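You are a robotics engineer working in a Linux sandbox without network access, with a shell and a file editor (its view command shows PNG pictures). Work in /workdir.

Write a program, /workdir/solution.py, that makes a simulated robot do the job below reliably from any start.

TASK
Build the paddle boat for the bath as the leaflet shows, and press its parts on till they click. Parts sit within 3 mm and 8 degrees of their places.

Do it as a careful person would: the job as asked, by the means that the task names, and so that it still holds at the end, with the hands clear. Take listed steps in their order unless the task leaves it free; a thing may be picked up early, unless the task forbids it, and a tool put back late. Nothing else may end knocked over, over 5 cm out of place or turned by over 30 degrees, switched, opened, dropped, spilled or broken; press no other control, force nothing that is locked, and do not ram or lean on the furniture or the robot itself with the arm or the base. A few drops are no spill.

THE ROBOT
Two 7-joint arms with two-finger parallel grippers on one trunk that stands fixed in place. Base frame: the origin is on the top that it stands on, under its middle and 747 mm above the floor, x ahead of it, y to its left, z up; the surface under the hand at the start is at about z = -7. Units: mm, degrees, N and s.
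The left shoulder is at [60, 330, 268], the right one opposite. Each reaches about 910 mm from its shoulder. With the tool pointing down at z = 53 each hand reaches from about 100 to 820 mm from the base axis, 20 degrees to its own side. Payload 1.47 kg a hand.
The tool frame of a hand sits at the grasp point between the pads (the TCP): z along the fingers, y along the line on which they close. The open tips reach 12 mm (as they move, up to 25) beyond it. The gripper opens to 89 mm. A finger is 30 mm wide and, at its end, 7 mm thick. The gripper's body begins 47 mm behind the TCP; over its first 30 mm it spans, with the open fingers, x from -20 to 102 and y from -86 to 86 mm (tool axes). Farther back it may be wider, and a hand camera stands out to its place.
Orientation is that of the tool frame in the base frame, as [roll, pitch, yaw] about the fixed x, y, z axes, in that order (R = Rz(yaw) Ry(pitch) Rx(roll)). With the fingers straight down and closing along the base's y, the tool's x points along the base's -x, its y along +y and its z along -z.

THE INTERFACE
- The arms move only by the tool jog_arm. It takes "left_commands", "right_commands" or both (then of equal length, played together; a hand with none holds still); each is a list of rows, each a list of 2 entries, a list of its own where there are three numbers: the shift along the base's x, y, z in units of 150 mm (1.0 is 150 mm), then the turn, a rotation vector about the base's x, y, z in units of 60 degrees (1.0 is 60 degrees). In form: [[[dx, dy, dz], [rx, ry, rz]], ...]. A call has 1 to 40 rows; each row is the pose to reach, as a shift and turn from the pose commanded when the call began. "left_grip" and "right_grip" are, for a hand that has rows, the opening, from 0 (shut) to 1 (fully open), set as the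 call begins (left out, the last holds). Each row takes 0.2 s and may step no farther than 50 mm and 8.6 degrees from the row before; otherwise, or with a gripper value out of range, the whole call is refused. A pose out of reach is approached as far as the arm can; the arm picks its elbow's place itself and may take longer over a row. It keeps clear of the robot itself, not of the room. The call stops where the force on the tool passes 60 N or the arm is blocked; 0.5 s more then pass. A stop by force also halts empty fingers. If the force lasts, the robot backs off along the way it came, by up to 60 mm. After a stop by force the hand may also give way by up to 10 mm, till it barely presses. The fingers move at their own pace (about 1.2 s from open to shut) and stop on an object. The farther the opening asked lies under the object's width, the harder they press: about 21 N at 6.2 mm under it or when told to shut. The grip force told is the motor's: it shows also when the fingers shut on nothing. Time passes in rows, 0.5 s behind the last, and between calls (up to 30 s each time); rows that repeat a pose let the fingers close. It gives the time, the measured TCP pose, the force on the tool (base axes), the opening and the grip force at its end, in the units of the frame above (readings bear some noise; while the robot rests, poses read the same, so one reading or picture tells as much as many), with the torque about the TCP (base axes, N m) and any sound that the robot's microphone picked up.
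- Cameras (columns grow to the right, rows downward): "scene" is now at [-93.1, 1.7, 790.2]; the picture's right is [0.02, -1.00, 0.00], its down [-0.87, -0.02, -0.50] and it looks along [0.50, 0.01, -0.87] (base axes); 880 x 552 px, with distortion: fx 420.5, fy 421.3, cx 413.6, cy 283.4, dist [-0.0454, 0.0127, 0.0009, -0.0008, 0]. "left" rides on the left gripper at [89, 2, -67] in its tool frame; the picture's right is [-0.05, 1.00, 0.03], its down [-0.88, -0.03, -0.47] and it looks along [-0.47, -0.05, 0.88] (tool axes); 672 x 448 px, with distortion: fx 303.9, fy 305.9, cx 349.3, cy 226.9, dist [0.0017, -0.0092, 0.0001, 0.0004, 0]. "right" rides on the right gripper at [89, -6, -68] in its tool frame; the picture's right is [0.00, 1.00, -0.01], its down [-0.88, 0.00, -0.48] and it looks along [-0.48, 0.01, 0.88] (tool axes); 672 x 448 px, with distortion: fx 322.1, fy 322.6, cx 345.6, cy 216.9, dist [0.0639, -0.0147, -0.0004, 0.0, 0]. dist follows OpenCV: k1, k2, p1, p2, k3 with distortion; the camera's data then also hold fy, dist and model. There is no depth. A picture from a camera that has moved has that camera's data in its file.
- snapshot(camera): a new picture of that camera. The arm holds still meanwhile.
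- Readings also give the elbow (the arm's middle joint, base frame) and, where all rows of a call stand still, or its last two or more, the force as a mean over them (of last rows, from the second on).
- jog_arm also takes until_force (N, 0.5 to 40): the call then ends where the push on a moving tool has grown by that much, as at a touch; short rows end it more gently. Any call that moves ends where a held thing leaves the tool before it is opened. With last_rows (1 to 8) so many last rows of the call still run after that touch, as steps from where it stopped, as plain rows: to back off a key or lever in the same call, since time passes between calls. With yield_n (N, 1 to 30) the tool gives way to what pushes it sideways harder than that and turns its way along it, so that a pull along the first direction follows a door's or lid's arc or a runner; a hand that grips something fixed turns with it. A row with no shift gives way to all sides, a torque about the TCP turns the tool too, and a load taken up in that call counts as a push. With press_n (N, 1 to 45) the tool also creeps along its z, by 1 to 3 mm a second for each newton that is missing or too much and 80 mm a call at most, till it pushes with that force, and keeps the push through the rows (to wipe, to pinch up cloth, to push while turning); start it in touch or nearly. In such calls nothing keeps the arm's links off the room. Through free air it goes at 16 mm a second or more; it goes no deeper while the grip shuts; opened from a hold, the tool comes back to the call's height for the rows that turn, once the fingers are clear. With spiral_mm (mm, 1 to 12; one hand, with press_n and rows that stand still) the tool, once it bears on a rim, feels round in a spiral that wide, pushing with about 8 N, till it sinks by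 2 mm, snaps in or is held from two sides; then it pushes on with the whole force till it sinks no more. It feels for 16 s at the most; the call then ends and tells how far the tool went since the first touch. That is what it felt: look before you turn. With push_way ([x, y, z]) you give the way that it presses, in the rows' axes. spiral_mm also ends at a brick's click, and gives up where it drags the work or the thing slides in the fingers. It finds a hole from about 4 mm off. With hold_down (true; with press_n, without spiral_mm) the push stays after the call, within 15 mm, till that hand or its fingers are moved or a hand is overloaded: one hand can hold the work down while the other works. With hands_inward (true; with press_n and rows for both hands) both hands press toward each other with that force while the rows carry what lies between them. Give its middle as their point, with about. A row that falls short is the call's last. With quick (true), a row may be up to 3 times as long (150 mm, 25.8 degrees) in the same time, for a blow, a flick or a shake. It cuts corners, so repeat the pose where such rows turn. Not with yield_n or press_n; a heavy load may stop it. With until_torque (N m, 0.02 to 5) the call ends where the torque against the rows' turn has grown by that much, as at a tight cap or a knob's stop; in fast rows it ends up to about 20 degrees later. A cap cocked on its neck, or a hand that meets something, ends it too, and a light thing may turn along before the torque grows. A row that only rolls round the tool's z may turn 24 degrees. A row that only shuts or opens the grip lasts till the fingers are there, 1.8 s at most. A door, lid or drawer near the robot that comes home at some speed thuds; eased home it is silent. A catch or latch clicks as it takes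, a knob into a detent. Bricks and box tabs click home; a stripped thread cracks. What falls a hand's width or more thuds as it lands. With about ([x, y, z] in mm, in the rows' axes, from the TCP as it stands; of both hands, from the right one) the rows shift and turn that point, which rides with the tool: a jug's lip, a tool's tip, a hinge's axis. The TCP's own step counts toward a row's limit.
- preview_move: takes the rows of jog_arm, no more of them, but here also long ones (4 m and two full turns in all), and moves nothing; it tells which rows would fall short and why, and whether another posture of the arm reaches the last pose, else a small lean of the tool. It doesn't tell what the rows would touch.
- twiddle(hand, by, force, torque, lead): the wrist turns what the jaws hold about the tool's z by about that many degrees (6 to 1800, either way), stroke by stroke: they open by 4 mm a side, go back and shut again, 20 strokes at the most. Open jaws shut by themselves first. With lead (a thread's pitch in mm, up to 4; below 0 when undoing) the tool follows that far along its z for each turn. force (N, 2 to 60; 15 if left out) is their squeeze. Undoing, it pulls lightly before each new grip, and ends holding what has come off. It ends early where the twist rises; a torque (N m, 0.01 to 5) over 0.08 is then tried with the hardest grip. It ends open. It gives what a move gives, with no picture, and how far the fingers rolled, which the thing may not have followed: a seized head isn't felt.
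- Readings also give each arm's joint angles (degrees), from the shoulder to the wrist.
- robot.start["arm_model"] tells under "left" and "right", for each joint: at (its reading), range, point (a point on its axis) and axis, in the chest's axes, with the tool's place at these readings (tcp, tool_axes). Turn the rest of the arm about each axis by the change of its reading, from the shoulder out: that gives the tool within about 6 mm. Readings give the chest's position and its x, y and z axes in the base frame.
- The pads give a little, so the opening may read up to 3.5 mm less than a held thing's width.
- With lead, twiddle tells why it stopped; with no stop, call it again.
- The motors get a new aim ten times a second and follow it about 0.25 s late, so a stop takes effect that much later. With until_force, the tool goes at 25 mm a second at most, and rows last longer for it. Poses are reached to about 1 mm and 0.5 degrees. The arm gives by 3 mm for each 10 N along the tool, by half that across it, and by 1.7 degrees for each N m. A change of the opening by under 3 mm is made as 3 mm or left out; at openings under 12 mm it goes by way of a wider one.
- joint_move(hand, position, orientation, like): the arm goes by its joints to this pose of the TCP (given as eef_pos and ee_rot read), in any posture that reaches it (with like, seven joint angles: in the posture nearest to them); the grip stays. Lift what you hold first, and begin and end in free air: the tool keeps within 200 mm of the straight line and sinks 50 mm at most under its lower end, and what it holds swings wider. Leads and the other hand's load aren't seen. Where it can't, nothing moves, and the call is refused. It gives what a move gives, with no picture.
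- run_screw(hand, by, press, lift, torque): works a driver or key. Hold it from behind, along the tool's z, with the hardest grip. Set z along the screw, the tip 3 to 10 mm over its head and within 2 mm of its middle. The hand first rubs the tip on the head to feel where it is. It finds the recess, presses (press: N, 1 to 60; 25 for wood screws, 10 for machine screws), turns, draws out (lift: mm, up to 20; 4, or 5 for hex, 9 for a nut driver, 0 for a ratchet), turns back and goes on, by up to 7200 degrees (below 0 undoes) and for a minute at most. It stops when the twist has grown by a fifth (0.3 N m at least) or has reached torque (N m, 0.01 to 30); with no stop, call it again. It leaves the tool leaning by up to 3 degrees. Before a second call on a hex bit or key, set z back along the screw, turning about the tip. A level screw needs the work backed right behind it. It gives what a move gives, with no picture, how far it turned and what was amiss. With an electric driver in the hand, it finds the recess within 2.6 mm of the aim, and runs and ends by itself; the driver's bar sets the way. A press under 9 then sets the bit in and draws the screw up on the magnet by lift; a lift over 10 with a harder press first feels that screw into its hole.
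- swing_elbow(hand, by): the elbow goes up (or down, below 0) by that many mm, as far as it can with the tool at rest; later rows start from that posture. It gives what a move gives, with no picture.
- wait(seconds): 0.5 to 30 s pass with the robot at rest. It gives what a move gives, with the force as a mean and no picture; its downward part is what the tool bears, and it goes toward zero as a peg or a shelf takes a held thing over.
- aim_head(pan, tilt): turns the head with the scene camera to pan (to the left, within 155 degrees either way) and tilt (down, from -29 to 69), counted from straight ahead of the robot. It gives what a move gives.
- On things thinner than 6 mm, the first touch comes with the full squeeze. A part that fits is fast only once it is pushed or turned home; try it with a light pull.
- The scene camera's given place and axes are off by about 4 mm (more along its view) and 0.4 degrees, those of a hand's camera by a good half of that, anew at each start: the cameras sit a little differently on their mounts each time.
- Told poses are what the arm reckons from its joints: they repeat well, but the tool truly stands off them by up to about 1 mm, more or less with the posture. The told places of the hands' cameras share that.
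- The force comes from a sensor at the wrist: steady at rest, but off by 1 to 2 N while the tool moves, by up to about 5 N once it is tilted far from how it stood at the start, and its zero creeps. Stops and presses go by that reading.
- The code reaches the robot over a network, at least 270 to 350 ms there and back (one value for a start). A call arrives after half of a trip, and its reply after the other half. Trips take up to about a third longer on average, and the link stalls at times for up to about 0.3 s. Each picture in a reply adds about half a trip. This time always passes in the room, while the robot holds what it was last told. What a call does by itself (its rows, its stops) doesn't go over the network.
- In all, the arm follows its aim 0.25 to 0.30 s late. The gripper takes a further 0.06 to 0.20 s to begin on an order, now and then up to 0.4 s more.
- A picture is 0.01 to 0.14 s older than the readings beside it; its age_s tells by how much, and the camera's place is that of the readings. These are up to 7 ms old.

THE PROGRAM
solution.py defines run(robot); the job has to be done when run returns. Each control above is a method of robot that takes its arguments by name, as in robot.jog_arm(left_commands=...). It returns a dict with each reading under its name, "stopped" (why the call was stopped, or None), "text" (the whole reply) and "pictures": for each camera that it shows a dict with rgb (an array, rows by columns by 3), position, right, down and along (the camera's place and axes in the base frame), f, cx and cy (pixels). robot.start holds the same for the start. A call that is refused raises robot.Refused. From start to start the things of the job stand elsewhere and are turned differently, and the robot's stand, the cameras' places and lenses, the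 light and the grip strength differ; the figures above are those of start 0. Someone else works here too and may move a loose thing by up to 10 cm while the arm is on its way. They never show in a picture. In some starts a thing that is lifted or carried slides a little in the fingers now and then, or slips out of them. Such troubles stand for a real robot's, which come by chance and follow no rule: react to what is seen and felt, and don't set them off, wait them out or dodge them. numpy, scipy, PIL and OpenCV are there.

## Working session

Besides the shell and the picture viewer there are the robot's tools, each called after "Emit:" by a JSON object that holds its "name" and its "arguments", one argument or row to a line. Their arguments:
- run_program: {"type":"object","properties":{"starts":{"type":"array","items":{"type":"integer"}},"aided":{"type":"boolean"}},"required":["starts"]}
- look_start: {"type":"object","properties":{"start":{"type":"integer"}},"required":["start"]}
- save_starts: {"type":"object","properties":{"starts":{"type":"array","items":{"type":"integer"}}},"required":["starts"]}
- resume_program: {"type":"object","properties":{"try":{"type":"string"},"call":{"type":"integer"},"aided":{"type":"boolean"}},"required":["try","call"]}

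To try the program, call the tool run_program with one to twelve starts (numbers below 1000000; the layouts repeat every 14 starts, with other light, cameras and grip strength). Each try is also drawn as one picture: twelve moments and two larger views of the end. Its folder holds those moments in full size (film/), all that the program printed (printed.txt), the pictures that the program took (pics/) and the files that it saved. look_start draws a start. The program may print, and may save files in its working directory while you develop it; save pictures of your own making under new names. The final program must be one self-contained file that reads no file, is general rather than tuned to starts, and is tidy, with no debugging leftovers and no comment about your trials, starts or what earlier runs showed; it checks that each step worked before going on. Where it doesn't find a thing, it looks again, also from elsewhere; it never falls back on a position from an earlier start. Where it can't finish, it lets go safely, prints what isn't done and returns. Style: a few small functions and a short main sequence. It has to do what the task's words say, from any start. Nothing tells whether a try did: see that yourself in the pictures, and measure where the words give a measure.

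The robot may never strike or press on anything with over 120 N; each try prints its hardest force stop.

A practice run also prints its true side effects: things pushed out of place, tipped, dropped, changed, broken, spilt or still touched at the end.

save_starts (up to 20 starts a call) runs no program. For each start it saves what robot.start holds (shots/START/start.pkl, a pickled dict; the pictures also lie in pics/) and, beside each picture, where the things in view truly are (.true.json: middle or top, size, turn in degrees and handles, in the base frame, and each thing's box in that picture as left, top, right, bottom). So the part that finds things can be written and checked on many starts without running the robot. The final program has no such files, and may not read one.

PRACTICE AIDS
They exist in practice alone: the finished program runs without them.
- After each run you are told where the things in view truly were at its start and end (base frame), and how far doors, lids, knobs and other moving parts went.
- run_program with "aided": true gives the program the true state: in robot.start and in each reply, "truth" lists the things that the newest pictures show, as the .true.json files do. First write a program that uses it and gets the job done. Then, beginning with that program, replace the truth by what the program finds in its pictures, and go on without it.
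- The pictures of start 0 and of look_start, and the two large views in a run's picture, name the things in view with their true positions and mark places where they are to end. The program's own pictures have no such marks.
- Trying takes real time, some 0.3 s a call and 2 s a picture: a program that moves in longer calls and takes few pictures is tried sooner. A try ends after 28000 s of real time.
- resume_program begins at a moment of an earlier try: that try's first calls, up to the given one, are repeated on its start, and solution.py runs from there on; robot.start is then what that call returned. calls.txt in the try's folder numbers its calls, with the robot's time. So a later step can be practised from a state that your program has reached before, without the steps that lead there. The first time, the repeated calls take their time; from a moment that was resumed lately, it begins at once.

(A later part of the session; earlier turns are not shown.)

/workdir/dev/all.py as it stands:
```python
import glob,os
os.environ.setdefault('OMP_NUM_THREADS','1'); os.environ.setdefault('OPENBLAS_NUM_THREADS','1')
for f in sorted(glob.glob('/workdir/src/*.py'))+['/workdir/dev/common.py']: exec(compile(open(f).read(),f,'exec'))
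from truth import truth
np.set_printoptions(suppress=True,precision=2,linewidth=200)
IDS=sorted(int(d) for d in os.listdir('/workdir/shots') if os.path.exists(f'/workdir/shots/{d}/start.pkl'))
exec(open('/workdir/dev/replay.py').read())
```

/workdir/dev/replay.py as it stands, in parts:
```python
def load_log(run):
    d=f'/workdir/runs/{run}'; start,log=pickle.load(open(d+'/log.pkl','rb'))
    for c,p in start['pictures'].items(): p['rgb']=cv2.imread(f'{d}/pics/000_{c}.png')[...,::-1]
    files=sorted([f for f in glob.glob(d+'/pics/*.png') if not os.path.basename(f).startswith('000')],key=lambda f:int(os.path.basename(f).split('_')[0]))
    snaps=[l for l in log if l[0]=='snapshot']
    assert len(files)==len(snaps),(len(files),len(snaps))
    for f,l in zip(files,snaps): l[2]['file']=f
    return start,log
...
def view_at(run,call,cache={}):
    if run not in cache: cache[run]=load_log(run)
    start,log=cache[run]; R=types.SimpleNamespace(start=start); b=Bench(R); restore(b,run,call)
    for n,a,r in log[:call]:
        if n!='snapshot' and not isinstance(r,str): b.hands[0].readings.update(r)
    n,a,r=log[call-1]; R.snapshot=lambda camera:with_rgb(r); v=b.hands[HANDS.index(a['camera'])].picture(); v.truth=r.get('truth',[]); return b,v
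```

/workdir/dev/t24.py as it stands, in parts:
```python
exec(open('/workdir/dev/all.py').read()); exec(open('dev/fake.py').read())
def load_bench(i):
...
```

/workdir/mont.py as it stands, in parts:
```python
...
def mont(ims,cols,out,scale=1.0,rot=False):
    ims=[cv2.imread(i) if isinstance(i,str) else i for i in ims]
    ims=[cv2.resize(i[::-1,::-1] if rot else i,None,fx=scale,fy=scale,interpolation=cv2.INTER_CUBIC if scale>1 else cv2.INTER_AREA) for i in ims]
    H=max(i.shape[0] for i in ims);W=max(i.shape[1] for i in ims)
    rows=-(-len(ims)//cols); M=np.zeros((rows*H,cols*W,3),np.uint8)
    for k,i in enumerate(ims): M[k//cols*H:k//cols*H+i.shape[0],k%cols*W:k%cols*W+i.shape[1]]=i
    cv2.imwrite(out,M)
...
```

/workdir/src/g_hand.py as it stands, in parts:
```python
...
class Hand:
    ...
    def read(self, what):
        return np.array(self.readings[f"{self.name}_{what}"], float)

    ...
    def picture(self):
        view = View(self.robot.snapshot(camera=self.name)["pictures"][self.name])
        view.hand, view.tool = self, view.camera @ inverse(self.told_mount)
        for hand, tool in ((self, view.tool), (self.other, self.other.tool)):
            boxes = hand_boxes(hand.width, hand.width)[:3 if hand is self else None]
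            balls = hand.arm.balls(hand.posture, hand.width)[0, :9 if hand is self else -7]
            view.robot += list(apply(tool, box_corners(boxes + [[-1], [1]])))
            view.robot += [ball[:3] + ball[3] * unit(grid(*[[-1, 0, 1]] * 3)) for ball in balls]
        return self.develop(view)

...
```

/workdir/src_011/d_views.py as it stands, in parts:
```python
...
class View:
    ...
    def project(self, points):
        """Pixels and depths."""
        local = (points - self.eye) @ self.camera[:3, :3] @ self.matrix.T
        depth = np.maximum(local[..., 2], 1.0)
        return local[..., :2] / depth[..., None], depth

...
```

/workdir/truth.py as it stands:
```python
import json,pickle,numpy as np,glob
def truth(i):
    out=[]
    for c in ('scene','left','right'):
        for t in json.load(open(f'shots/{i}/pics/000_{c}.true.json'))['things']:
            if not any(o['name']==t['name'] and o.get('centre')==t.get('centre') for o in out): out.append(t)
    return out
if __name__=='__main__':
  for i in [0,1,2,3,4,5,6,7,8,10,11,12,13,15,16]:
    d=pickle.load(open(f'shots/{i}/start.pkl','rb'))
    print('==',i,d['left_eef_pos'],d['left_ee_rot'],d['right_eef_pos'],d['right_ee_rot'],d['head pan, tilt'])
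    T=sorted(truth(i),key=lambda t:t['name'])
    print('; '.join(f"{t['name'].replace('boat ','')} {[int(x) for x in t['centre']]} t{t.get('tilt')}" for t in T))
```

View /workdir/runs/014_start4/film.png

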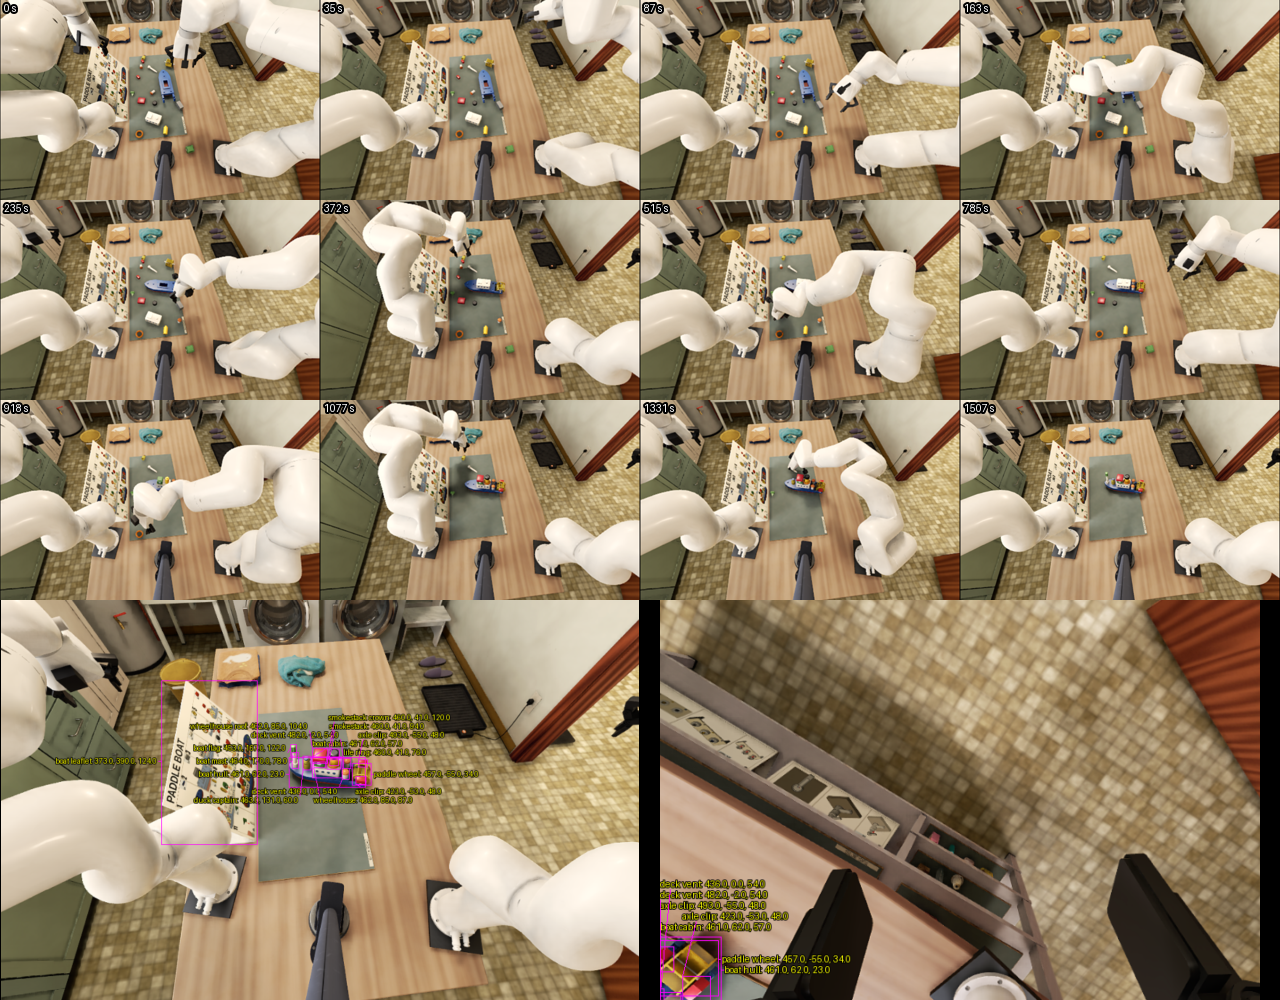

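```bash
cd /workdir; ls -l --time-style=full-iso runs/014_start4 runs/014_start1 | cut -c23-120 | grep -E "trace|log|film.png"; ls -ld --time-style=full-iso runs/014*; cat > dev/t29.py <<'E'
exec(open('/workdir/dev/all.py').read())
ims=[]
for run,calls in (('014_start4',(527,529,544,546,562,564,566,704)),):
  start,log=load_log(run)
  snaps=[k+1 for k,l in enumerate(log) if l[0]=='snapshot']
  for c in [s for s in snaps if 524<s<580]+[704]:
    b,v=view_at(run,c); t=[t for t in v.truth if 'duck' in t['name']]
    if not t: continue
    t=t[0]; px,d=v.project(np.array(t['centre'])); k=260/(70*310/d)
    im=cv2.warpAffine(v.rgb[...,::-1].copy(),np.array([[k,0,130-k*px[0]],[0,k,130-k*px[1]]]),(260,260),flags=cv2.INTER_CUBIC); cv2.putText(im,f"{c} y{t['yaw']} t{t.get('tilt')}",(2,12),0,0.45,(255,255,255),1); ims.append(im)
print(t)
mont(ims,5,'v/a.png')
E
python3 dev/t29.py; sed -n '/CHECKPOINT duck/,/CHECKPOINT mast/p' runs/014_start4/trace.txt | cut -c1-170
```

```text
nt 2038660 1970-01-01 00:00:00.000000000 +0000 film.png
nt 4006090 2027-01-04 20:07:09.966026828 +0000 log.pkl
nt   31846 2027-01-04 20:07:09.902026825 +0000 trace.txt
nt 1972073 1970-01-01 00:00:00.000000000 +0000 film.png
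nt 3072561 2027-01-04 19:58:09.478004031 +0000 log.pkl
nt   25121 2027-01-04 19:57:54.642003405 +0000 trace.txt
drwxr-xr-x 4 agent agent 4096 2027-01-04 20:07:56.486028790 +0000 runs/014_start1
drwxr-xr-x 4 agent agent 4096 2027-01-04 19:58:50.942005780 +0000 runs/014_start4
{'name': 'duck captain', 'centre': [463.0, 130.0, 60.0], 'size': [26.0, 26.0, 46.0], 'yaw': -46.0, 'tilt': 0, 'foot_top_z': [37.0, 82.0]}
522 CHECKPOINT duck
529 TAKE duck left cost 104 (11,2) lean 16/16 w 25.8 [721.2 247.   13.4] L94 -> [242.6 -25.4  13.9] L94 t 1066.0
531    grip_part duck 0.66 [0.9 0.3 0. ] [-0.  0. -0.] err [0.3 0.2 3.2] lean 94/98
538    follow_held duck 0.75 [-1.7 -0.4  2.9] [ 0.1 -7.8  0. ] err [-0.7  1.   3.1] lean 94/99
546    settle duck 0.57 [1.7 2.2 0.6] [-0.4  2.8 -1.2] err [-0.4  0.8 -0.1] lean 96/100
546 TAKE duck left cost 56 (12,6) lean 66/30 w 25.8 [259.2  -6.8  11. ] L96 -> [256.7  -9.1  -0.7] L0 t 1105.5
549    grip_part duck 0.74 [0.5 0.4 0. ] [0. 0. 0.] err [ 0.1  1.2 -0.1] lean 96/100
556    follow_held duck 0.72 [ 0.3 -0.3  1.4] [-0.4  2.5  0.4] err [ 0.2 -0.9  1.4] lean 0/0
564    settle duck 0.55 [ 0.3  2.3 -1. ] [1.1 0.1 1.2] err [-0.4  0.8  0.5] lean 1/0
564 TAKE duck right cost 11 (0,3) lean 1/0 w 25.8 [257.2  -6.1  22.6] L1 -> [456.9 130.3  36.8] L0 t 1146.4
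569    grip_part duck 0.62 [ 0.6 -0.4  0. ] [0. 0. 0.] err [0.2 0.3 0.5] lean 1/0
576    follow_held duck 0.65 [-1.4  0.   1.3] [-0.7  1.4  0. ] err [0.3 0.2 1.3] lean 0/1
576    fit_hull hull 0.73 [-1.2 -1.7  0. ] [ 0. -0.  0.] err [-0.2 -0.1  0.2] lean 0/0
578    follow_held duck 0.61 [-1.  -0.1  1.1] [-0.8  1.6  0. ] err [0.7 0.3 1.3] lean 0/1
578    fit_hull hull 0.69 [0.3 0.1 0. ] [ 0.  -0.   0.1] err [0.1 0.1 0.2] lean 0/0
578    aim [455.9 128.5  68.8]
580      jog r [ -0.2   0.7 -11.4] [-0.1  0.4  0.1] -> [456.1 129.1  70.4] F [-0.8 -1.6  2.8] 25.5  
581      jog r [ 0.  0. -2.] [0. 0. 0.] -> [456.3 129.5  69.4] F [-0.2 -2.   4.6] 25.5 snap 
585 CHECKPOINT mast
```

View /workdir/v/a.png

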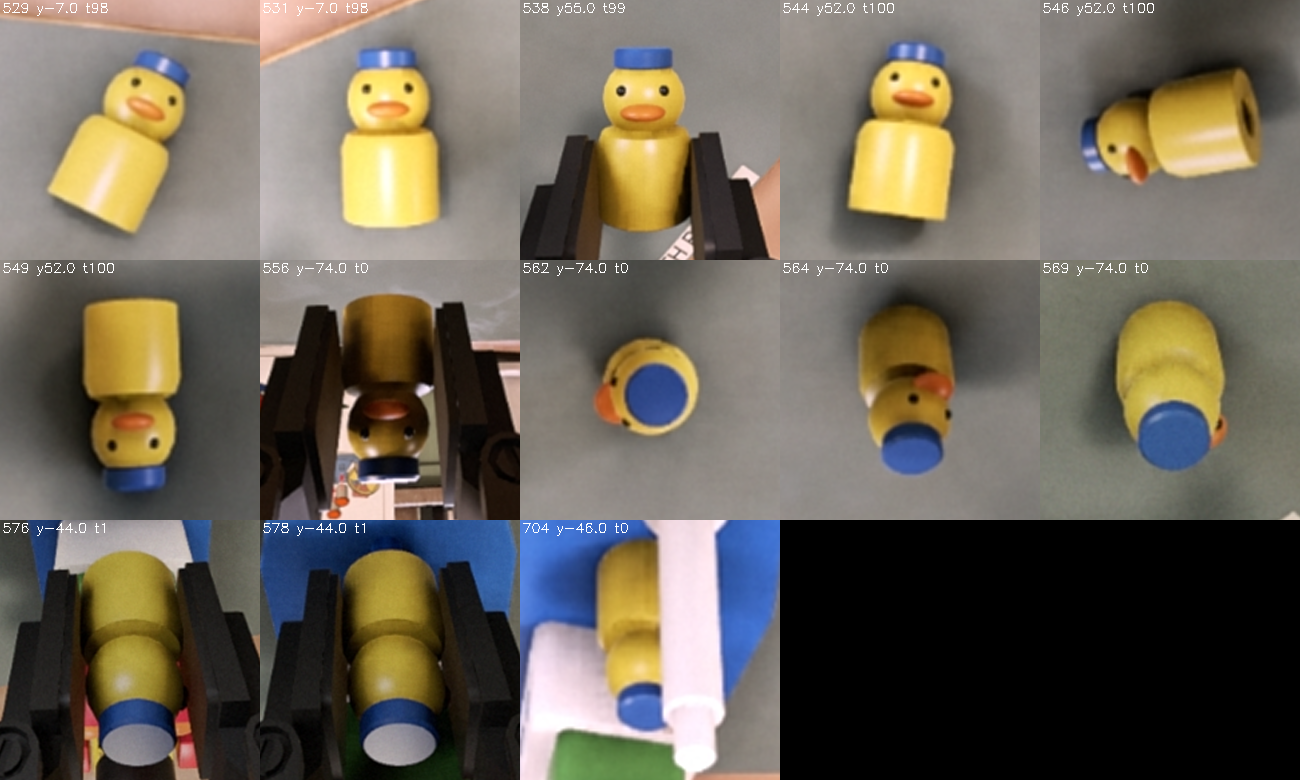

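```bash
cd /workdir && cat > dev/digest.py <<'E'
import sys,re,numpy as np
V=lambda s:np.array(s.split(),float)
for run in sys.argv[1:]:
    print('==',run); line=''; aim=None
    for l in open(f'/workdir/runs/{run}/trace.txt'):
        w=l.split(); br=re.findall(r'\[([-\d. e+]*)\]',l)
        if w[1]=='TAKE':
            if line: print(line)
            line=f"{w[0]} {w[2]} {w[3][0]}{w[5]} {w[8]}"; aim=None
        elif w[1]=='FAILED': line+=' !!'+l[l.index('FAILED')+7:].split('[')[0][:45]
        elif w[1]=='width': line+=' w'+w[2]
        elif w[1]=='aim': aim=V(br[0]); line+=' |'
        elif w[1]=='check_seated': line+=' seen'+w[3]
        elif w[1]=='SLID': line+=' '+' '.join(w[1:])
        elif w[1]=='jog' and aim is not None:
            sh,p,F=V(br[0]),V(br[2]),V(br[3]); d=p-aim
            if sh[2]<-7.2: line+=f' ({d[0]:.1f},{d[1]:.1f})z{d[2]:.1f}'+('*' if 'snap' in l else '')
            elif 'snap' in l: line+=f' snap{F[2]:.0f}N z{d[2]:.1f}'
        elif w[1]=='jog' and ('stopped' in l and V(br[0])[2]<-8 or 'thud' in l): line+=' STOP'+(' thud' if 'thud' in l else '')
    print(line)
E
python3 dev/digest.py 014_start4 014_start1; sed -n '/CHECKPOINT cabin/,/FAILED/p' runs/014_start1/trace.txt | cut -c1-170; sed -n '/CHECKPOINT flag/,$p' runs/014_start1/trace.txt | grep -E "TAKE|FAIL" | cut -c1-170; grep -B4 "boat has moved" runs/014_start1/trace.txt | cut -c1-170
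```

```text
== 014_start4
71 vent r36 43/40
84 hull r5 0/0
106 ballast r12 1/0 | (-0.3,0.3)z-0.2 seen0.76
126 cabin r5 0/0 | (0.0,0.2)z2.2 snap38N z0.6
152 wheel r8 10/0 | (0.2,0.6)z0.3 seen0.66
177 clip l45 11/10
194 clip r21 5/0 | (0.1,-0.2)z6.1 (-1.0,0.6)z6.1 (1.0,-0.1)z1.9 snap6N z1.2
236 clip r15 9/10
254 clip r19 1/0 | (0.0,0.2)z2.1 snap12N z0.6
294 vent r33 43/40
314 vent r11 1/0 | (0.4,-0.4)z7.3 (0.5,1.3)z8.8 (-0.1,-0.7)z1.7 snap44N z0.5
346 vent l14 3/0 | (0.0,0.3)z5.1 (-0.5,-1.6)z7.7 (0.3,0.7)z1.1 snap40N z-1.5
381 stack r25 39/50
400 stack r6 0/0 | (0.2,0.3)z1.6 snap7N z0.4
423 wheelhouse r28 20/20 | (0.5,0.2)z1.7 snap42N z0.0
453 ring r53 20/20 | (0.3,-0.3)z36.9 (0.4,1.2)z38.9 (-0.2,-0.7)z0.8 seen0.72
480 crown r14 0/0 | (0.2,0.1)z1.6 snap16N z0.4
503 roof r13 1/0 | (-0.3,-0.5)z0.9 snap11N z-0.7
529 duck l104 16/16
546 duck l56 66/30
564 duck r11 1/0 | (0.2,0.6)z1.6 snap5N z0.6
589 mast r38 25/70 w16.9 !!the fingers don't hold the part 
610 mast r44 25/70 w17.9 !!the fingers don't hold the part 
631 mast r41 25/70 w17.9 !!the fingers don't hold the part 
650 mast r43 25/70
670 mast l11 0/0 | (-0.3,0.2)z1.6 snap28N z0.1
695 flag l87 48/40 | (0.5,0.1)z10.3 (0.3,1.1)z10.5 (1.1,-1.8)z9.0 (1.8,-0.2)z10.2 (-0.8,0.5)z10.5 (1.2,1.2)z10.6 (-0.3,-1.1)z10.4 (2.0,-1.5)z9.2 (-0.8,0.8)z10.1 (-0.1,1.7)z10.2 (0.6,-2.1)z1.1 snap18N z0.0
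== 014_start1
65 clip l16 1/0 STOP
85 clip l30 1/0
101 vent l40 36/50 STOP
114 hull r7 10/10
140 ballast l19 10/10 | (-0.2,0.4)z-0.2 seen0.46
161 cabin l5 0/0 | (0.0,-0.1)z2.3 !!the cabin doesn't click 
198 cabin l8 1/0 | (0.1,-0.7)z7.0 (0.8,0.5)z7.2 (-0.2,-1.6)z6.9 (1.4,-1.5)z7.3 (-1.6,0.3)z2.0 snap26N z-9.5
235 wheel r8 0/0 | (0.2,-0.1)z0.1 seen0.75
261 clip l19 2/0 | (-0.2,0.0)z3.5 (1.3,0.4)z4.2 (-1.3,0.4)z0.4 snap9N z-1.0
301 clip l23 11/10 | (0.7,-0.2)z2.1 snap15N z0.9
336 vent l11 2/0 | (0.6,-0.4)z5.5 (1.4,0.8)z5.5 (-0.9,-1.1)z3.9 snap21N z-3.2
368 vent l33 12/60 STOP
385 vent l16 2/0 | (0.1,-0.7)z5.0 (0.5,0.8)z5.8 (-0.8,-0.9)z0.2 snap7N z-1.7
413 stack l22 39/50 STOP
429 stack l6 0/0 | (0.4,0.0)z8.7 (1.1,1.4)z7.5 (-0.1,-1.1)z8.9 (1.1,-1.2)z8.9 (-0.8,0.4)z9.0 (2.6,0.6)z8.0 (-1.0,0.0)z8.5 (0.6,-2.1)z8.9 (-0.6,2.3)z8.8 (1.7,2.0)z7.0 (-1.2,-2.4)z8.8 !!the stack doesn't slide on 
490 stack l6 0/0 | (0.7,0.2)z1.7 snap28N z-6.0
516 wheelhouse l6 13/0 | (0.3,0.3)z0.8 snap24N z-11.1
544 ring l21 1/0 | (0.5,-0.3)z35.2 (0.6,0.7)z1.1 seen0.82
567 crown l15 0/0 | (0.5,-0.4)z1.2 snap10N z0.0
591 roof l14 2/0 | (0.6,-0.3)z4.2 (-0.3,-1.2)z3.7 (0.2,1.2)z6.7 (-1.9,0.2)z5.0 (1.5,-0.9)z5.2 (-1.2,-0.8)z3.9 (1.6,0.6)z6.6 (-1.7,1.2)z0.6 snap29N z-0.9
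637 duck l41 28/70 STOP
654 duck l12 0/0 | (-0.3,-0.7)z1.0 snap30N z-0.3
680 mast l32 35/60 STOP
697 mast l6 0/0 | (0.4,-0.7)z8.9 (-0.6,-0.8)z9.4 (0.3,0.5)z9.1 (-1.4,0.1)z9.6 (1.6,-0.7)z9.6 (-1.9,-0.4)z9.3 (1.8,0.9)z10.9 (-0.6,2.3)z10.8 (1.4,-0.5)z10.1 (-0.7,-2.6)z10.9 (0.9,2.5)z3.6 snap17N z2.1
751 flag l76 40/50 !!the boat has moved  STOP
787 flag r144 3/3 STOP
806 flag r295 7/7 STOP
822 flag l446 4/4
841 flag l596 4/4 !!the flag can't be brought within reach 
865 flag r145 2/2
884 flag r295 4/4
900 flag l446 4/4
919 flag l596 4/4 !!the flag can't be brought within reach 
157 CHECKPOINT cabin
161 TAKE cabin left cost 5 (0,0) lean 0/0 w 56.3 [498.4 465.   27.6] L0 -> [328.2 106.6  43.4] L0 t 362.1
163    grip_part cabin 0.63 [0.2 0.3 0. ] [0. 0. 0.] err [-0.5  0.2  0.6] lean 0/0
169    follow_held cabin 0.60 [-0.  -0.1 -0.7] [-0.6 -0.1 -0.1] err [ 0.3 -0.  -0.6] lean 0/0
169    fit_hull hull 0.66 [ 0.1 -0.8  0. ] [ 0.  -0.   0.7] err [-0.7 -0.2 -1.4] lean 0/0
171    follow_held cabin 0.62 [ 0.  -0.1 -0.7] [-0.5 -0.  -0.1] err [-0.1 -0.2 -0.2] lean 1/1
171    fit_hull hull 0.57 [-0.1 -0.1  0. ] [-0. -0. -0.] err [-0.8 -0.3 -1.4] lean 0/0
171    aim [327.9 105.   82.3]
173      jog l [  0.3  -0.4 -16.1] [-0.3  0.1 -0.2] -> [327.9 104.9  84.6] F [0.1 0.4 1.3] 55.9  stopped in row 11 (left hand): the force
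174      jog l [ 0.  0. -2.] [0. 0. 0.] -> [328.2 104.6  84.5] F [-0.8  1.2  5.4] 55.9  
175      jog l [-1.1  1.1 -3.2] [ 0.2 -0.3  0. ] -> [328.5 104.4  84.6] F [-1.   0.9 11.4] 55.9  
176      jog l [-2.6  2.2 -5.1] [ 0.4 -0.2  0.6] -> [328.4 104.6  83.7] F [ 0.9 -0.6 18.5] 56.4  
177      jog l [-3.2  2.5 -7. ] [ 1.   0.7 -0.1] -> [324.4 107.9  76. ] F [ 1.4 -0.6 11.7] 55.9  
178      jog l [ 2.4 -2.1 -7. ] [-1.   0.8 -0.2] -> [325.8 106.8  67.9] F [-2.2  1.4 15.6] 55.9  
179      jog l [ 0.9 -1.2 -7. ] [-0.3 -0.4  0.3] -> [328.8 104.3  66. ] F [-1.4  2.7 25.4] 55.9  
180      jog l [-2.2  1.7 -7. ] [ 0.   0.4 -0.2] -> [328.8 104.3  66. ] F [-4.3  4.3 40.1] 55.9  
181      jog l [-2.9  2.2 -7. ] [ 0.1  0.3 -0.3] -> [328.8 104.4  65.9] F [-4.8  2.9 53.1] 55.9  
182 FAILED the cabin doesn't click ['persist', 'mount', 'fit_on']
194 CHECKPOINT cabin
198    settle cabin 0.69 [-4.2  1.5  0.8] [0.1 0.2 2.5] err [-0.2  0.5  0.9] lean 1/0
198 TAKE cabin left cost 8 (0,0) lean 1/0 w 56.3 [494.8 466.5  27.9] L1 -> [328.4 105.7  44.8] L0 t 432.7
200    grip_part cabin 0.63 [ 0.4 -0.1  0. ] [ 0.  0. -0.] err [0.2 0.3 0.9] lean 1/0
206    follow_held cabin 0.61 [-0.1 -0.1  0.5] [-0.5 -0.1 -0. ] err [0.6 0.1 1.1] lean 0/0
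206    fit_hull hull 0.68 [ 0.2 -0.4  0. ] [ 0.  0. -0.] err [ 0.6  0.4 -0. ] lean 0/0
208    follow_held cabin 0.64 [-0.1 -0.1  0.5] [-0.4 -0.  -0. ] err [0.3 0.4 1.1] lean 0/1
208    fit_hull hull 0.66 [-0.2 -0.1  0. ] [-0.  -0.   0.1] err [ 0.5  0.3 -0. ] lean 0/0
208    aim [328.4 105.   90.1]
210      jog l [  0.2   0.2 -15.7] [-0.2  0.1  0.1] -> [328.5 104.3  97.1] F [-0.6  0.7  0.2] 55.9  stopped in row 9 (left hand): the force 
213      jog l [  0.   -0.3 -16.4] [0.1 0.1 0.1] -> [329.2 105.5  97.3] F [-0.1  0.6  1.1] 55.9  stopped in row 8 (left hand): the force 
216      jog l [ -0.    0.3 -15.8] [-0.   0.1  0.1] -> [328.2 103.4  97. ] F [-0.7  0.6  1.6] 55.9  stopped in row 9 (left hand): the force 
219      jog l [  0.3  -0.1 -16. ] [0.1 0.1 0.1] -> [329.8 103.5  97.4] F [-0.3  0.9  1.3] 55.9  stopped in row 8 (left hand): the force 
222      jog l [ -0.2   0.7 -16.3] [-0.4 -0.3  0.1] -> [326.8 105.3  92.1] F [-0.4  1.2  1.6] 55.9  stopped in row 11 (left hand): the force
223      jog l [ 0.  0. -2.] [0. 0. 0.] -> [327.1 105.2  92. ] F [-0.8  1.6  5.5] 55.9  
224      jog l [-0.9  0.4 -3.2] [ 0.8  0.1 -0. ] -> [327.9 104.7  92.2] F [-1.8  2.1 11. ] 55.9  
225      jog l [-3.5  1.9 -5.1] [ 0.8 -0.1 -0. ] -> [327.4 104.7  91.7] F [ 1.6  0.5 17.5] 55.9  
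226      jog l [-3.5  2.4 -7. ] [ 0.7  1.3 -0.2] -> [324.3 106.8  86.3] F [-0.6  1.  21. ] 56.4  
227      jog l [ 0.2 -0.3 -7. ] [-0.4  0.4 -0.2] -> [324.  106.7  80.6] F [-2.   2.6 25.5] 56.4 snap 
231 CHECKPOINT wheel
235    settle wheel 0.69 [0.  0.1 1.5] [0.1 0.2 0.2] err [-0.2  0.7  1. ] lean 0/0
235 TAKE wheel right cost 8 (0,0) lean 0/0 w 46.7 [505.8  96.7  36. ] L0 -> [357.6 221.3  14.2] L0 t 492.3
241    grip_part wheel 0.75 [ 0.5 -0.   0. ] [-0.  0. -0.] err [0.3 0.7 1. ] lean 0/0
247    follow_held wheel 0.72 [-0.7 -0.1  1.1] [0.1 0.4 0.3] err [0.3 0.8 0.1] lean 0/0
247    fit_hull hull 0.66 [-3.8  2.3  0. ] [0.  0.  0.4] err [ 0.6 -0.4 -0. ] lean 0/0
249    follow_held wheel 0.72 [-0.7 -0.1  0.9] [0.1 0.3 0.3] err [ 0.4 -0.1  0.4] lean 0/0
249    fit_hull hull 0.61 [-0.2 -0.2  0. ] [ 0. -0.  0.] err [ 0.4 -0.6 -0. ] lean 0/0
249    aim [352.7 223.1  86.1]
251      jog r [  0.2  -0.4 -19.1] [ 0.   0.1 -0.2] -> [352.9 223.   86.2] F [-0.3 -0.1 -0.2] 46.8  
255    check_seated wheel 0.75 [ 0.4  0.1 -0.6] [0. 0. 0.] err [0.2 0.7 0.2] lean 0/0
255 CHECKPOINT clip
261 TAKE clip left cost 19 (0,5) lean 2/0 w 28.7 [486.7 585.6  14.8] L2 -> [387.5 215.   49.1] L0 t 541.7
263    grip_part clip 0.82 [-0.2 -0.1  0. ] [0. 0. 0.] err [-0.5 -0.4  0.8] lean 2/0
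269    follow_held clip 0.87 [-0.8 -0.1  3.4] [0.2 5.2 0. ] err [-0.9  0.3  2.7] lean 0/2
269    fit_hull hull 0.60 [-0.1  0.   0. ] [ 0. -0.  0.] err [ 0.2 -0.6 -0. ] lean 0/0
274      jog r [-0. -0. -7.] [0 0 0] -> [303.7  20.1  68.3] F [-0.4 -0.4 -0.1] 0.0  stopped in row 5 (right hand): the force
275      jog r [ 0.  0. -2.] [0. 0. 0.] -> [303.9  20.4  68.3] F [-1.3 -1.6  4.4] 0.0  
276      jog r [-0.9 -1.2 -3.2] [-0.3  0.1 -0. ] -> [304.   20.5  68.3] F [-1.7 -0.9  8.9] 0.0  
277      jog r [-1.8 -2.2 -5.1] [-0.3 -0.1 -0. ] -> [303.9  20.5  68.2] F [-0.7 -1.5 17. ] 0.0  
279    follow_held clip 0.84 [ 0.1  0.  -0. ] [ 0.1 -0.2 -0.1] err [-1.5  0.6 -0.8] lean 0/3
279    fit_hull hull 0.64 [-0.4  1.   0. ] [ 0.   0.  -0.5] err [-0.2  0.4 -0. ] lean 0/0
279    aim [401.6 212.   84.2]
281      jog l [ 1.2 -0.1 -8.8] [ 0.1 -0.1 -0.1] -> [401.4 212.   87.7] F [0.2 0.8 0.8] 28.9  stopped in row 6 (left hand): the force 
284      jog l [-0.6  0.3 -8.9] [ 0.1 -0.2 -0.1] -> [402.9 212.4  88.4] F [0.1 0.6 0.5] 28.9  stopped in row 6 (left hand): the force 
287      jog l [-0.1  0.8 -8.7] [-0.2  0.3  0.4] -> [400.3 212.4  84.6] F [-0.3  0.5  3. ] 28.9  
288      jog l [ 0.  0. -2.] [0. 0. 0.] -> [400.6 212.2  84.3] F [-1.2  0.8  5.9] 28.9  
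289      jog l [-1.1  0.6 -3.2] [0. 0. 0.] -> [400.6 212.6  83.2] F [-1.7 -0.9  9.3] 28.9 snap 
297 CHECKPOINT clip
301    settle vent 0.72 [-0.6  0.7 -1.8] [-2.  -0.6  8.1] err [-1.3  1.2 -1.3] lean 2/0
301 TAKE clip left cost 23 (1,5) lean 11/10 w 28.7 [540.2 279.3  15.1] L1 -> [318.6 233.1  49.1] L0 t 615.9
304    grip_part clip 0.78 [-0.3  0.2  0. ] [0. 0. 0.] err [-0.1  0.4  1.1] lean 1/0
310    follow_held clip 0.84 [-1.3 -0.2  2. ] [-0.   3.7 -0. ] err [-0.2  0.4  1.2] lean 0/1
310    fit_hull hull 0.62 [0.3 0.3 0. ] [-0.   0.   0.2] err [ 0.1 -0.3 -0. ] lean 0/0
315      jog r [-0. -0. -7.] [0 0 0] -> [302.1  22.3  68.4] F [ 0.1 -0.4  0.5] 0.0  stopped in row 5 (right hand): the force
316      jog r [ 0.  0. -2.] [0. 0. 0.] -> [302.3  22.5  68.4] F [-0.7 -1.8  4.4] 0.0  
317      jog r [-0.8 -1.1 -3.2] [0. 0. 0.] -> [302.4  22.6  68.4] F [-0.7 -0.8  9.3] 0.0  
318      jog r [-1.7 -1.8 -5.1] [-0.6  0.1 -0. ] -> [302.4  22.8  68.6] F [ 0.1 -1.3 17. ] 0.0  
320    follow_held clip 0.66 [-0.3 -0.1  1.1] [-0.1  4.   0.1] err [-0.1  0.3  1.6] lean 0/1
320    fit_hull hull 0.55 [-0.1  0.6  0. ] [-0.  -0.   0.1] err [-1.   0.3 -0. ] lean 0/0
320    aim [311.8 235.5  83.9]
322      jog l [ 0.1 -0.2 -9.2] [ 0.1 -0.1  0.1] -> [312.5 235.3  86. ] F [-0.2  1.   2.9] 28.9  
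323      jog l [ 0.  0. -2.] [0. 0. 0.] -> [312.5 235.1  85.7] F [-1.6  1.8  9.6] 28.9  
324      jog l [-0.5  0.8 -3.2] [-0.2  0.3  0. ] -> [313.1 235.3  84.8] F [-2.8  1.1 15. ] 28.9 snap 
332 CHECKPOINT vent
336    settle vent 0.72 [ 1.2 -1.   1.5] [ 1.4 -0.4  1.8] err [-0.2 -0.3  0.2] lean 2/0
336 TAKE vent left cost 11 (0,3) lean 2/0 w 24.2 [562.8 381.7  24.2] L2 -> [362.5 166.9  44.8] L0 t 688.3
338    grip_part vent 0.66 [-0.1 -0.4  0. ] [0. 0. 0.] err [-0.3 -0.7  0.2] lean 2/0
344    follow_held vent 0.90 [-3.  -0.6  2.3] [ 1.4  4.7 -0.1] err [ 0.7 -0.3 -0.4] lean 0/2
344    fit_hull hull 0.65 [ 1.4 -0.3  0. ] [ 0.   0.  -0.1] err [ 0.4  0.  -0. ] lean 0/0
346    follow_held vent 0.87 [ 0.2 -0.  -0.1] [ 0.2  0.4 -0. ] err [-2.1 -2.9 -2.3] lean 1/4
346    fit_hull hull 0.49 [-0.5 -0.   0. ] [0.  0.  0.1] err [-0.1 -0.  -0. ] lean 0/0
346    aim [365.9 170.9  86. ]
348      jog l [  0.6   0.9 -11.2] [0.2 0.  0.1] -> [366.5 170.5  91.5] F [-0.6  0.5  1.2] 23.7  stopped in row 6 (left hand): the force 
351      jog l [ -0.1  -0.  -10.9] [-0.1 -0.3 -0. ] -> [367.3 171.7  91.5] F [-0.5  0.6  1.4] 23.7  stopped in row 6 (left hand): the force 
354      jog l [  0.2   0.  -11.1] [0.2 0.1 0. ] -> [365.  169.8  89.9] F [0.  0.3 0.9] 23.7  stopped in row 8 (left hand): the force 
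355      jog l [ 0.  0. -2.] [0. 0. 0.] -> [365.5 169.7  89.9] F [-0.8 -0.3  4.9] 23.7  
356      jog l [-1.6  0.  -3.2] [ 0.4  0.1 -0. ] -> [363.9 170.2  85.4] F [0.7 0.9 1.4] 23.7  
357      jog l [ 0.8 -0.6 -5.1] [-0.1 -0.3 -0.2] -> [365.6 168.4  84.3] F [-1.9  2.  10.7] 23.7  
358      jog l [-2.   2.4 -7. ] [-0.6  0.5  0.5] -> [366.1 168.5  82.8] F [-2.7 -2.8 21. ] 23.7 snap 
362 CHECKPOINT vent
368 TAKE vent left cost 33 (2,2) lean 12/60 w 24.2 [202.5 100.7  14.4] L72 -> [535.3 465.7   5.2] L0 t 745.4
370    grip_part vent 0.65 [ 0.2 -0.5  0. ] [0. 0. 0.] err [0.7 0.1 0.4] lean 72/69
377    follow_held vent 0.92 [-1.5 -0.2  0.5] [0.1 3.5 0.1] err [0.  0.  0.5] lean 0/3
378      jog l [  0.2  -1.  -75.8] [-0.1 -0.1  0. ] -> [536.8 482.2  44.8] F [ 0.3 -1.3  0.7] 24.4  stopped in row 16 (left hand): the force
385 TAKE vent left cost 16 (0,5) lean 2/0 w 24.2 [534.9 465.2  24.7] L2 -> [317.9 177.9  44.8] L0 t 782.3
387    grip_part vent 0.64 [-0.4 -0.2  0. ] [ 0.  0. -0.] err [-0.5 -0.   0.7] lean 2/0
393    follow_held vent 0.83 [-2.8 -0.1  3. ] [-0.8  6.   0. ] err [ 0.2 -0.3  0.6] lean 0/2
393    fit_hull hull 0.50 [2.3 1.5 0. ] [ 0.  -0.  -0.9] err [-0.7  0.4 -0. ] lean 0/0
395    follow_held vent 0.87 [-0.2 -0.   0.2] [-0.6  0.4  0.2] err [-1.6 -3.5 -2.3] lean 0/5
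395    fit_hull hull 0.59 [ 0.4 -0.4  0. ] [-0. -0.  1.] err [-0.3  0.1 -0. ] lean 0/0
395    aim [323.4 188.5  89.6]
397      jog l [  0.5   0.4 -10.7] [-0.1 -0.  -0.1] -> [323.5 187.8  94.6] F [0.  0.4 0.9] 23.7  stopped in row 7 (left hand): the force 
400      jog l [ -1.   -0.2 -11.2] [-0.1 -0.  -0.1] -> [323.9 189.3  95.4] F [-0.4  0.7  1. ] 23.7  stopped in row 6 (left hand): the force 
403      jog l [  0.4   0.3 -11.1] [-0.1 -0.   0. ] -> [322.6 187.6  89.8] F [-0.1  0.5  0.8] 23.7  
404      jog l [ 0.  0. -2.] [0. 0. 0.] -> [322.8 187.5  88.9] F [-0.9  1.1  3.2] 23.7  
405      jog l [-0.8  0.5 -3.2] [0. 0. 0.] -> [323.8 187.4  87.9] F [-1.  -0.1  6.8] 23.7 snap 
409 CHECKPOINT stack
413 TAKE stack left cost 22 (1,2) lean 39/50 w 25.5 [372.7 608.   19.2] L89 -> [413.9 600.6   5.2] L0 t 833.6
415    grip_part stack 0.80 [0.2 0.4 0. ] [ 0.  0. -0.] err [-0.1  0.5  0.2] lean 89/90
421    follow_held stack 0.73 [-0.6 -0.2  0.8] [ 0.2 -0.8  0.1] err [-0.4  0.3  0.1] lean 0/1
422      jog l [  0.3  -0.8 -75.8] [0.1 0.1 0. ] -> [404.6 617.   48.8] F [-0.8 -0.7  2.8] 25.2  stopped in row 16 (left hand): the force
429 TAKE stack left cost 6 (0,0) lean 0/0 w 25.5 [414.6 600.7  31.7] L0 -> [333.  131.6  78.8] L0 t 869.6
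431    grip_part stack 0.69 [-0.1 -0.1  0. ] [ 0. -0. -0.] err [-0.6 -0.4  0.7] lean 0/0
438    follow_held stack 0.73 [-1.1 -0.2  1.1] [-0.1  0.6  0. ] err [-0.1  0.4  0.3] lean 0/1
438    fit_hull hull 0.72 [ 0.4 -0.8  0. ] [-0.  -0.  -0.3] err [-0.9 -1.7 -0. ] lean 0/0
438    take_aim cabin 0.44 [-0.2 -0.3 -0. ] [0. 0. 0.] err [-0.9 -1.8  0. ] lean 0/0
440    follow_held stack 0.71 [-1.3 -0.2  1.4] [-0.2  0.8 -0. ] err [-0.3  0.1  0.9] lean 0/1
440    fit_hull hull 0.69 [-0.4 -0.8  0. ] [0. 0. 0.] err [-1.3 -2.5 -0. ] lean 0/0
440    take_aim cabin 0.48 [-0.  -0.1 -0. ] [0. 0. 0.] err [-1.3 -2.6  0. ] lean 0/0
440    aim [333.2 130.1 129.6]
442      jog l [ -0.3   0.3 -10.7] [-0.1  0.1  0.2] -> [333.6 130.1 138.3] F [-0.7  1.   1.7] 25.2  stopped in row 4 (left hand): the force 
445      jog l [  0.7   0.1 -10.9] [ 0.3 -0.3 -0.3] -> [334.3 131.5 137.1] F [-0.6  1.6  1.1] 25.2  stopped in row 5 (left hand): the force 
448      jog l [ -0.4  -0.1 -11.1] [ 0.1 -0.3 -0.3] -> [333.1 129.  138.5] F [-0.4  1.3  1.5] 25.2  stopped in row 4 (left hand): the force 
451      jog l [  0.3   0.6 -11.1] [-0.1  0.1  0.2] -> [334.3 128.9 138.5] F [-0.4  1.2  1.4] 25.2  stopped in row 4 (left hand): the force 
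454      jog l [  0.7  -0.1 -10.9] [-0.1  0.1  0.2] -> [332.4 130.5 138.6] F [-0.3  1.1  1.5] 25.2  stopped in row 4 (left hand): the force 
457      jog l [  0.3  -0.7 -10.5] [ 0.2 -0.4 -0.3] -> [335.8 130.7 137.6] F [-0.4  1.4  0.8] 25.2  stopped in row 5 (left hand): the force 
460      jog l [  0.   -0.6 -11.2] [-0.1  0.1  0.2] -> [332.2 130.1 138.1] F [-0.4  1.4  1.5] 25.2  stopped in row 4 (left hand): the force 
463      jog l [  0.5   0.2 -10.9] [-0.1  0.1 -0.3] -> [333.8 128.  138.5] F [-0.5  1.3  1.2] 25.2  stopped in row 4 (left hand): the force 
466      jog l [  0.1  -0.3 -11. ] [ 0.3 -0.3  0.1] -> [332.6 132.4 138.4] F [-0.1  1.   1.1] 25.2  stopped in row 4 (left hand): the force 
469      jog l [  0.4  -0.2 -10.9] [-0.1  0.1 -0.4] -> [334.9 132.1 136.6] F [-0.5  0.6  1.3] 25.2  stopped in row 5 (left hand): the force 
472      jog l [  0.4   0.2 -11.1] [-0.1  0.1  0.2] -> [332.  127.7 138.4] F [-0.8  1.3  1.4] 25.2  stopped in row 4 (left hand): the force 
473 FAILED the stack doesn't slide on ['mount', 'fit_on', 'slide_on']
751 TAKE flag left cost 76 (12,33) lean 40/50 w 40.6 [439.8 -54.7  14.8] L90 -> [289.1  12.8 118.4] L0 t 1458.1
760 FAILED the boat has moved ['mount', 'fit_on', 'take_aim']
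787 TAKE flag right cost 144 (2,0) lean 3/3 w 25.5 [447.  -63.7  10. ] L90 -> [499.6 -23.7  20.1] L90 t 1536.0
806 TAKE flag right cost 295 (0,1) lean 7/7 w 25.5 [485.9 -31.4  13.6] L89 -> [485.6 -15.7  14.6] L89 t 1583.5
822 TAKE flag left cost 446 (0,0) lean 4/4 w 25.5 [484.6 -33.5  11.7] L91 -> [485.6 -15.7  14.1] L91 t 1623.1
841 TAKE flag left cost 596 (1,1) lean 4/4 w 25.5 [484.9 -33.3  12.4] L92 -> [485.7 -15.7  14.4] L92 t 1669.8
853 FAILED the flag can't be brought within reach ['run', 'persist', 'mount']
865 TAKE flag right cost 145 (0,0) lean 2/2 w 25.5 [485.4 -33.4  12.6] L92 -> [485.6 -15.6  14.2] L92 t 1720.8
884 TAKE flag right cost 295 (1,1) lean 4/4 w 25.5 [485.3 -33.7  11.4] L91 -> [485.6 -15.7  14. ] L91 t 1763.4
900 TAKE flag left cost 446 (0,0) lean 4/4 w 25.5 [485.4 -32.5  11.6] L91 -> [485.6 -15.7  14.1] L91 t 1800.8
919 TAKE flag left cost 596 (0,0) lean 4/4 w 25.5 [484.6 -33.5  12.5] L92 -> [485.6 -15.7  14.4] L92 t 1846.3
931 FAILED the flag can't be brought within reach ['run', 'persist', 'mount']
751 TAKE flag left cost 76 (12,33) lean 40/50 w 40.6 [439.8 -54.7  14.8] L90 -> [289.1  12.8 118.4] L0 t 1458.1
753    grip_part flag 0.73 [ 0.6 -0.   0. ] [0. 0. 0.] err [0.5 0.2 0.8] lean 90/90
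760    follow_held flag 0.61 [-3.8  0.4 -1.1] [ 1.5 -5.3 -1.6] err [-1.   1.7 -3.5] lean 0/6
760    fit_hull hull 0.00 [0. 0. 0.] [0. 0. 0.] err [-0.8 -3.4  0.1] lean 0/0
760 FAILED the boat has moved ['mount', 'fit_on', 'take_aim']
```

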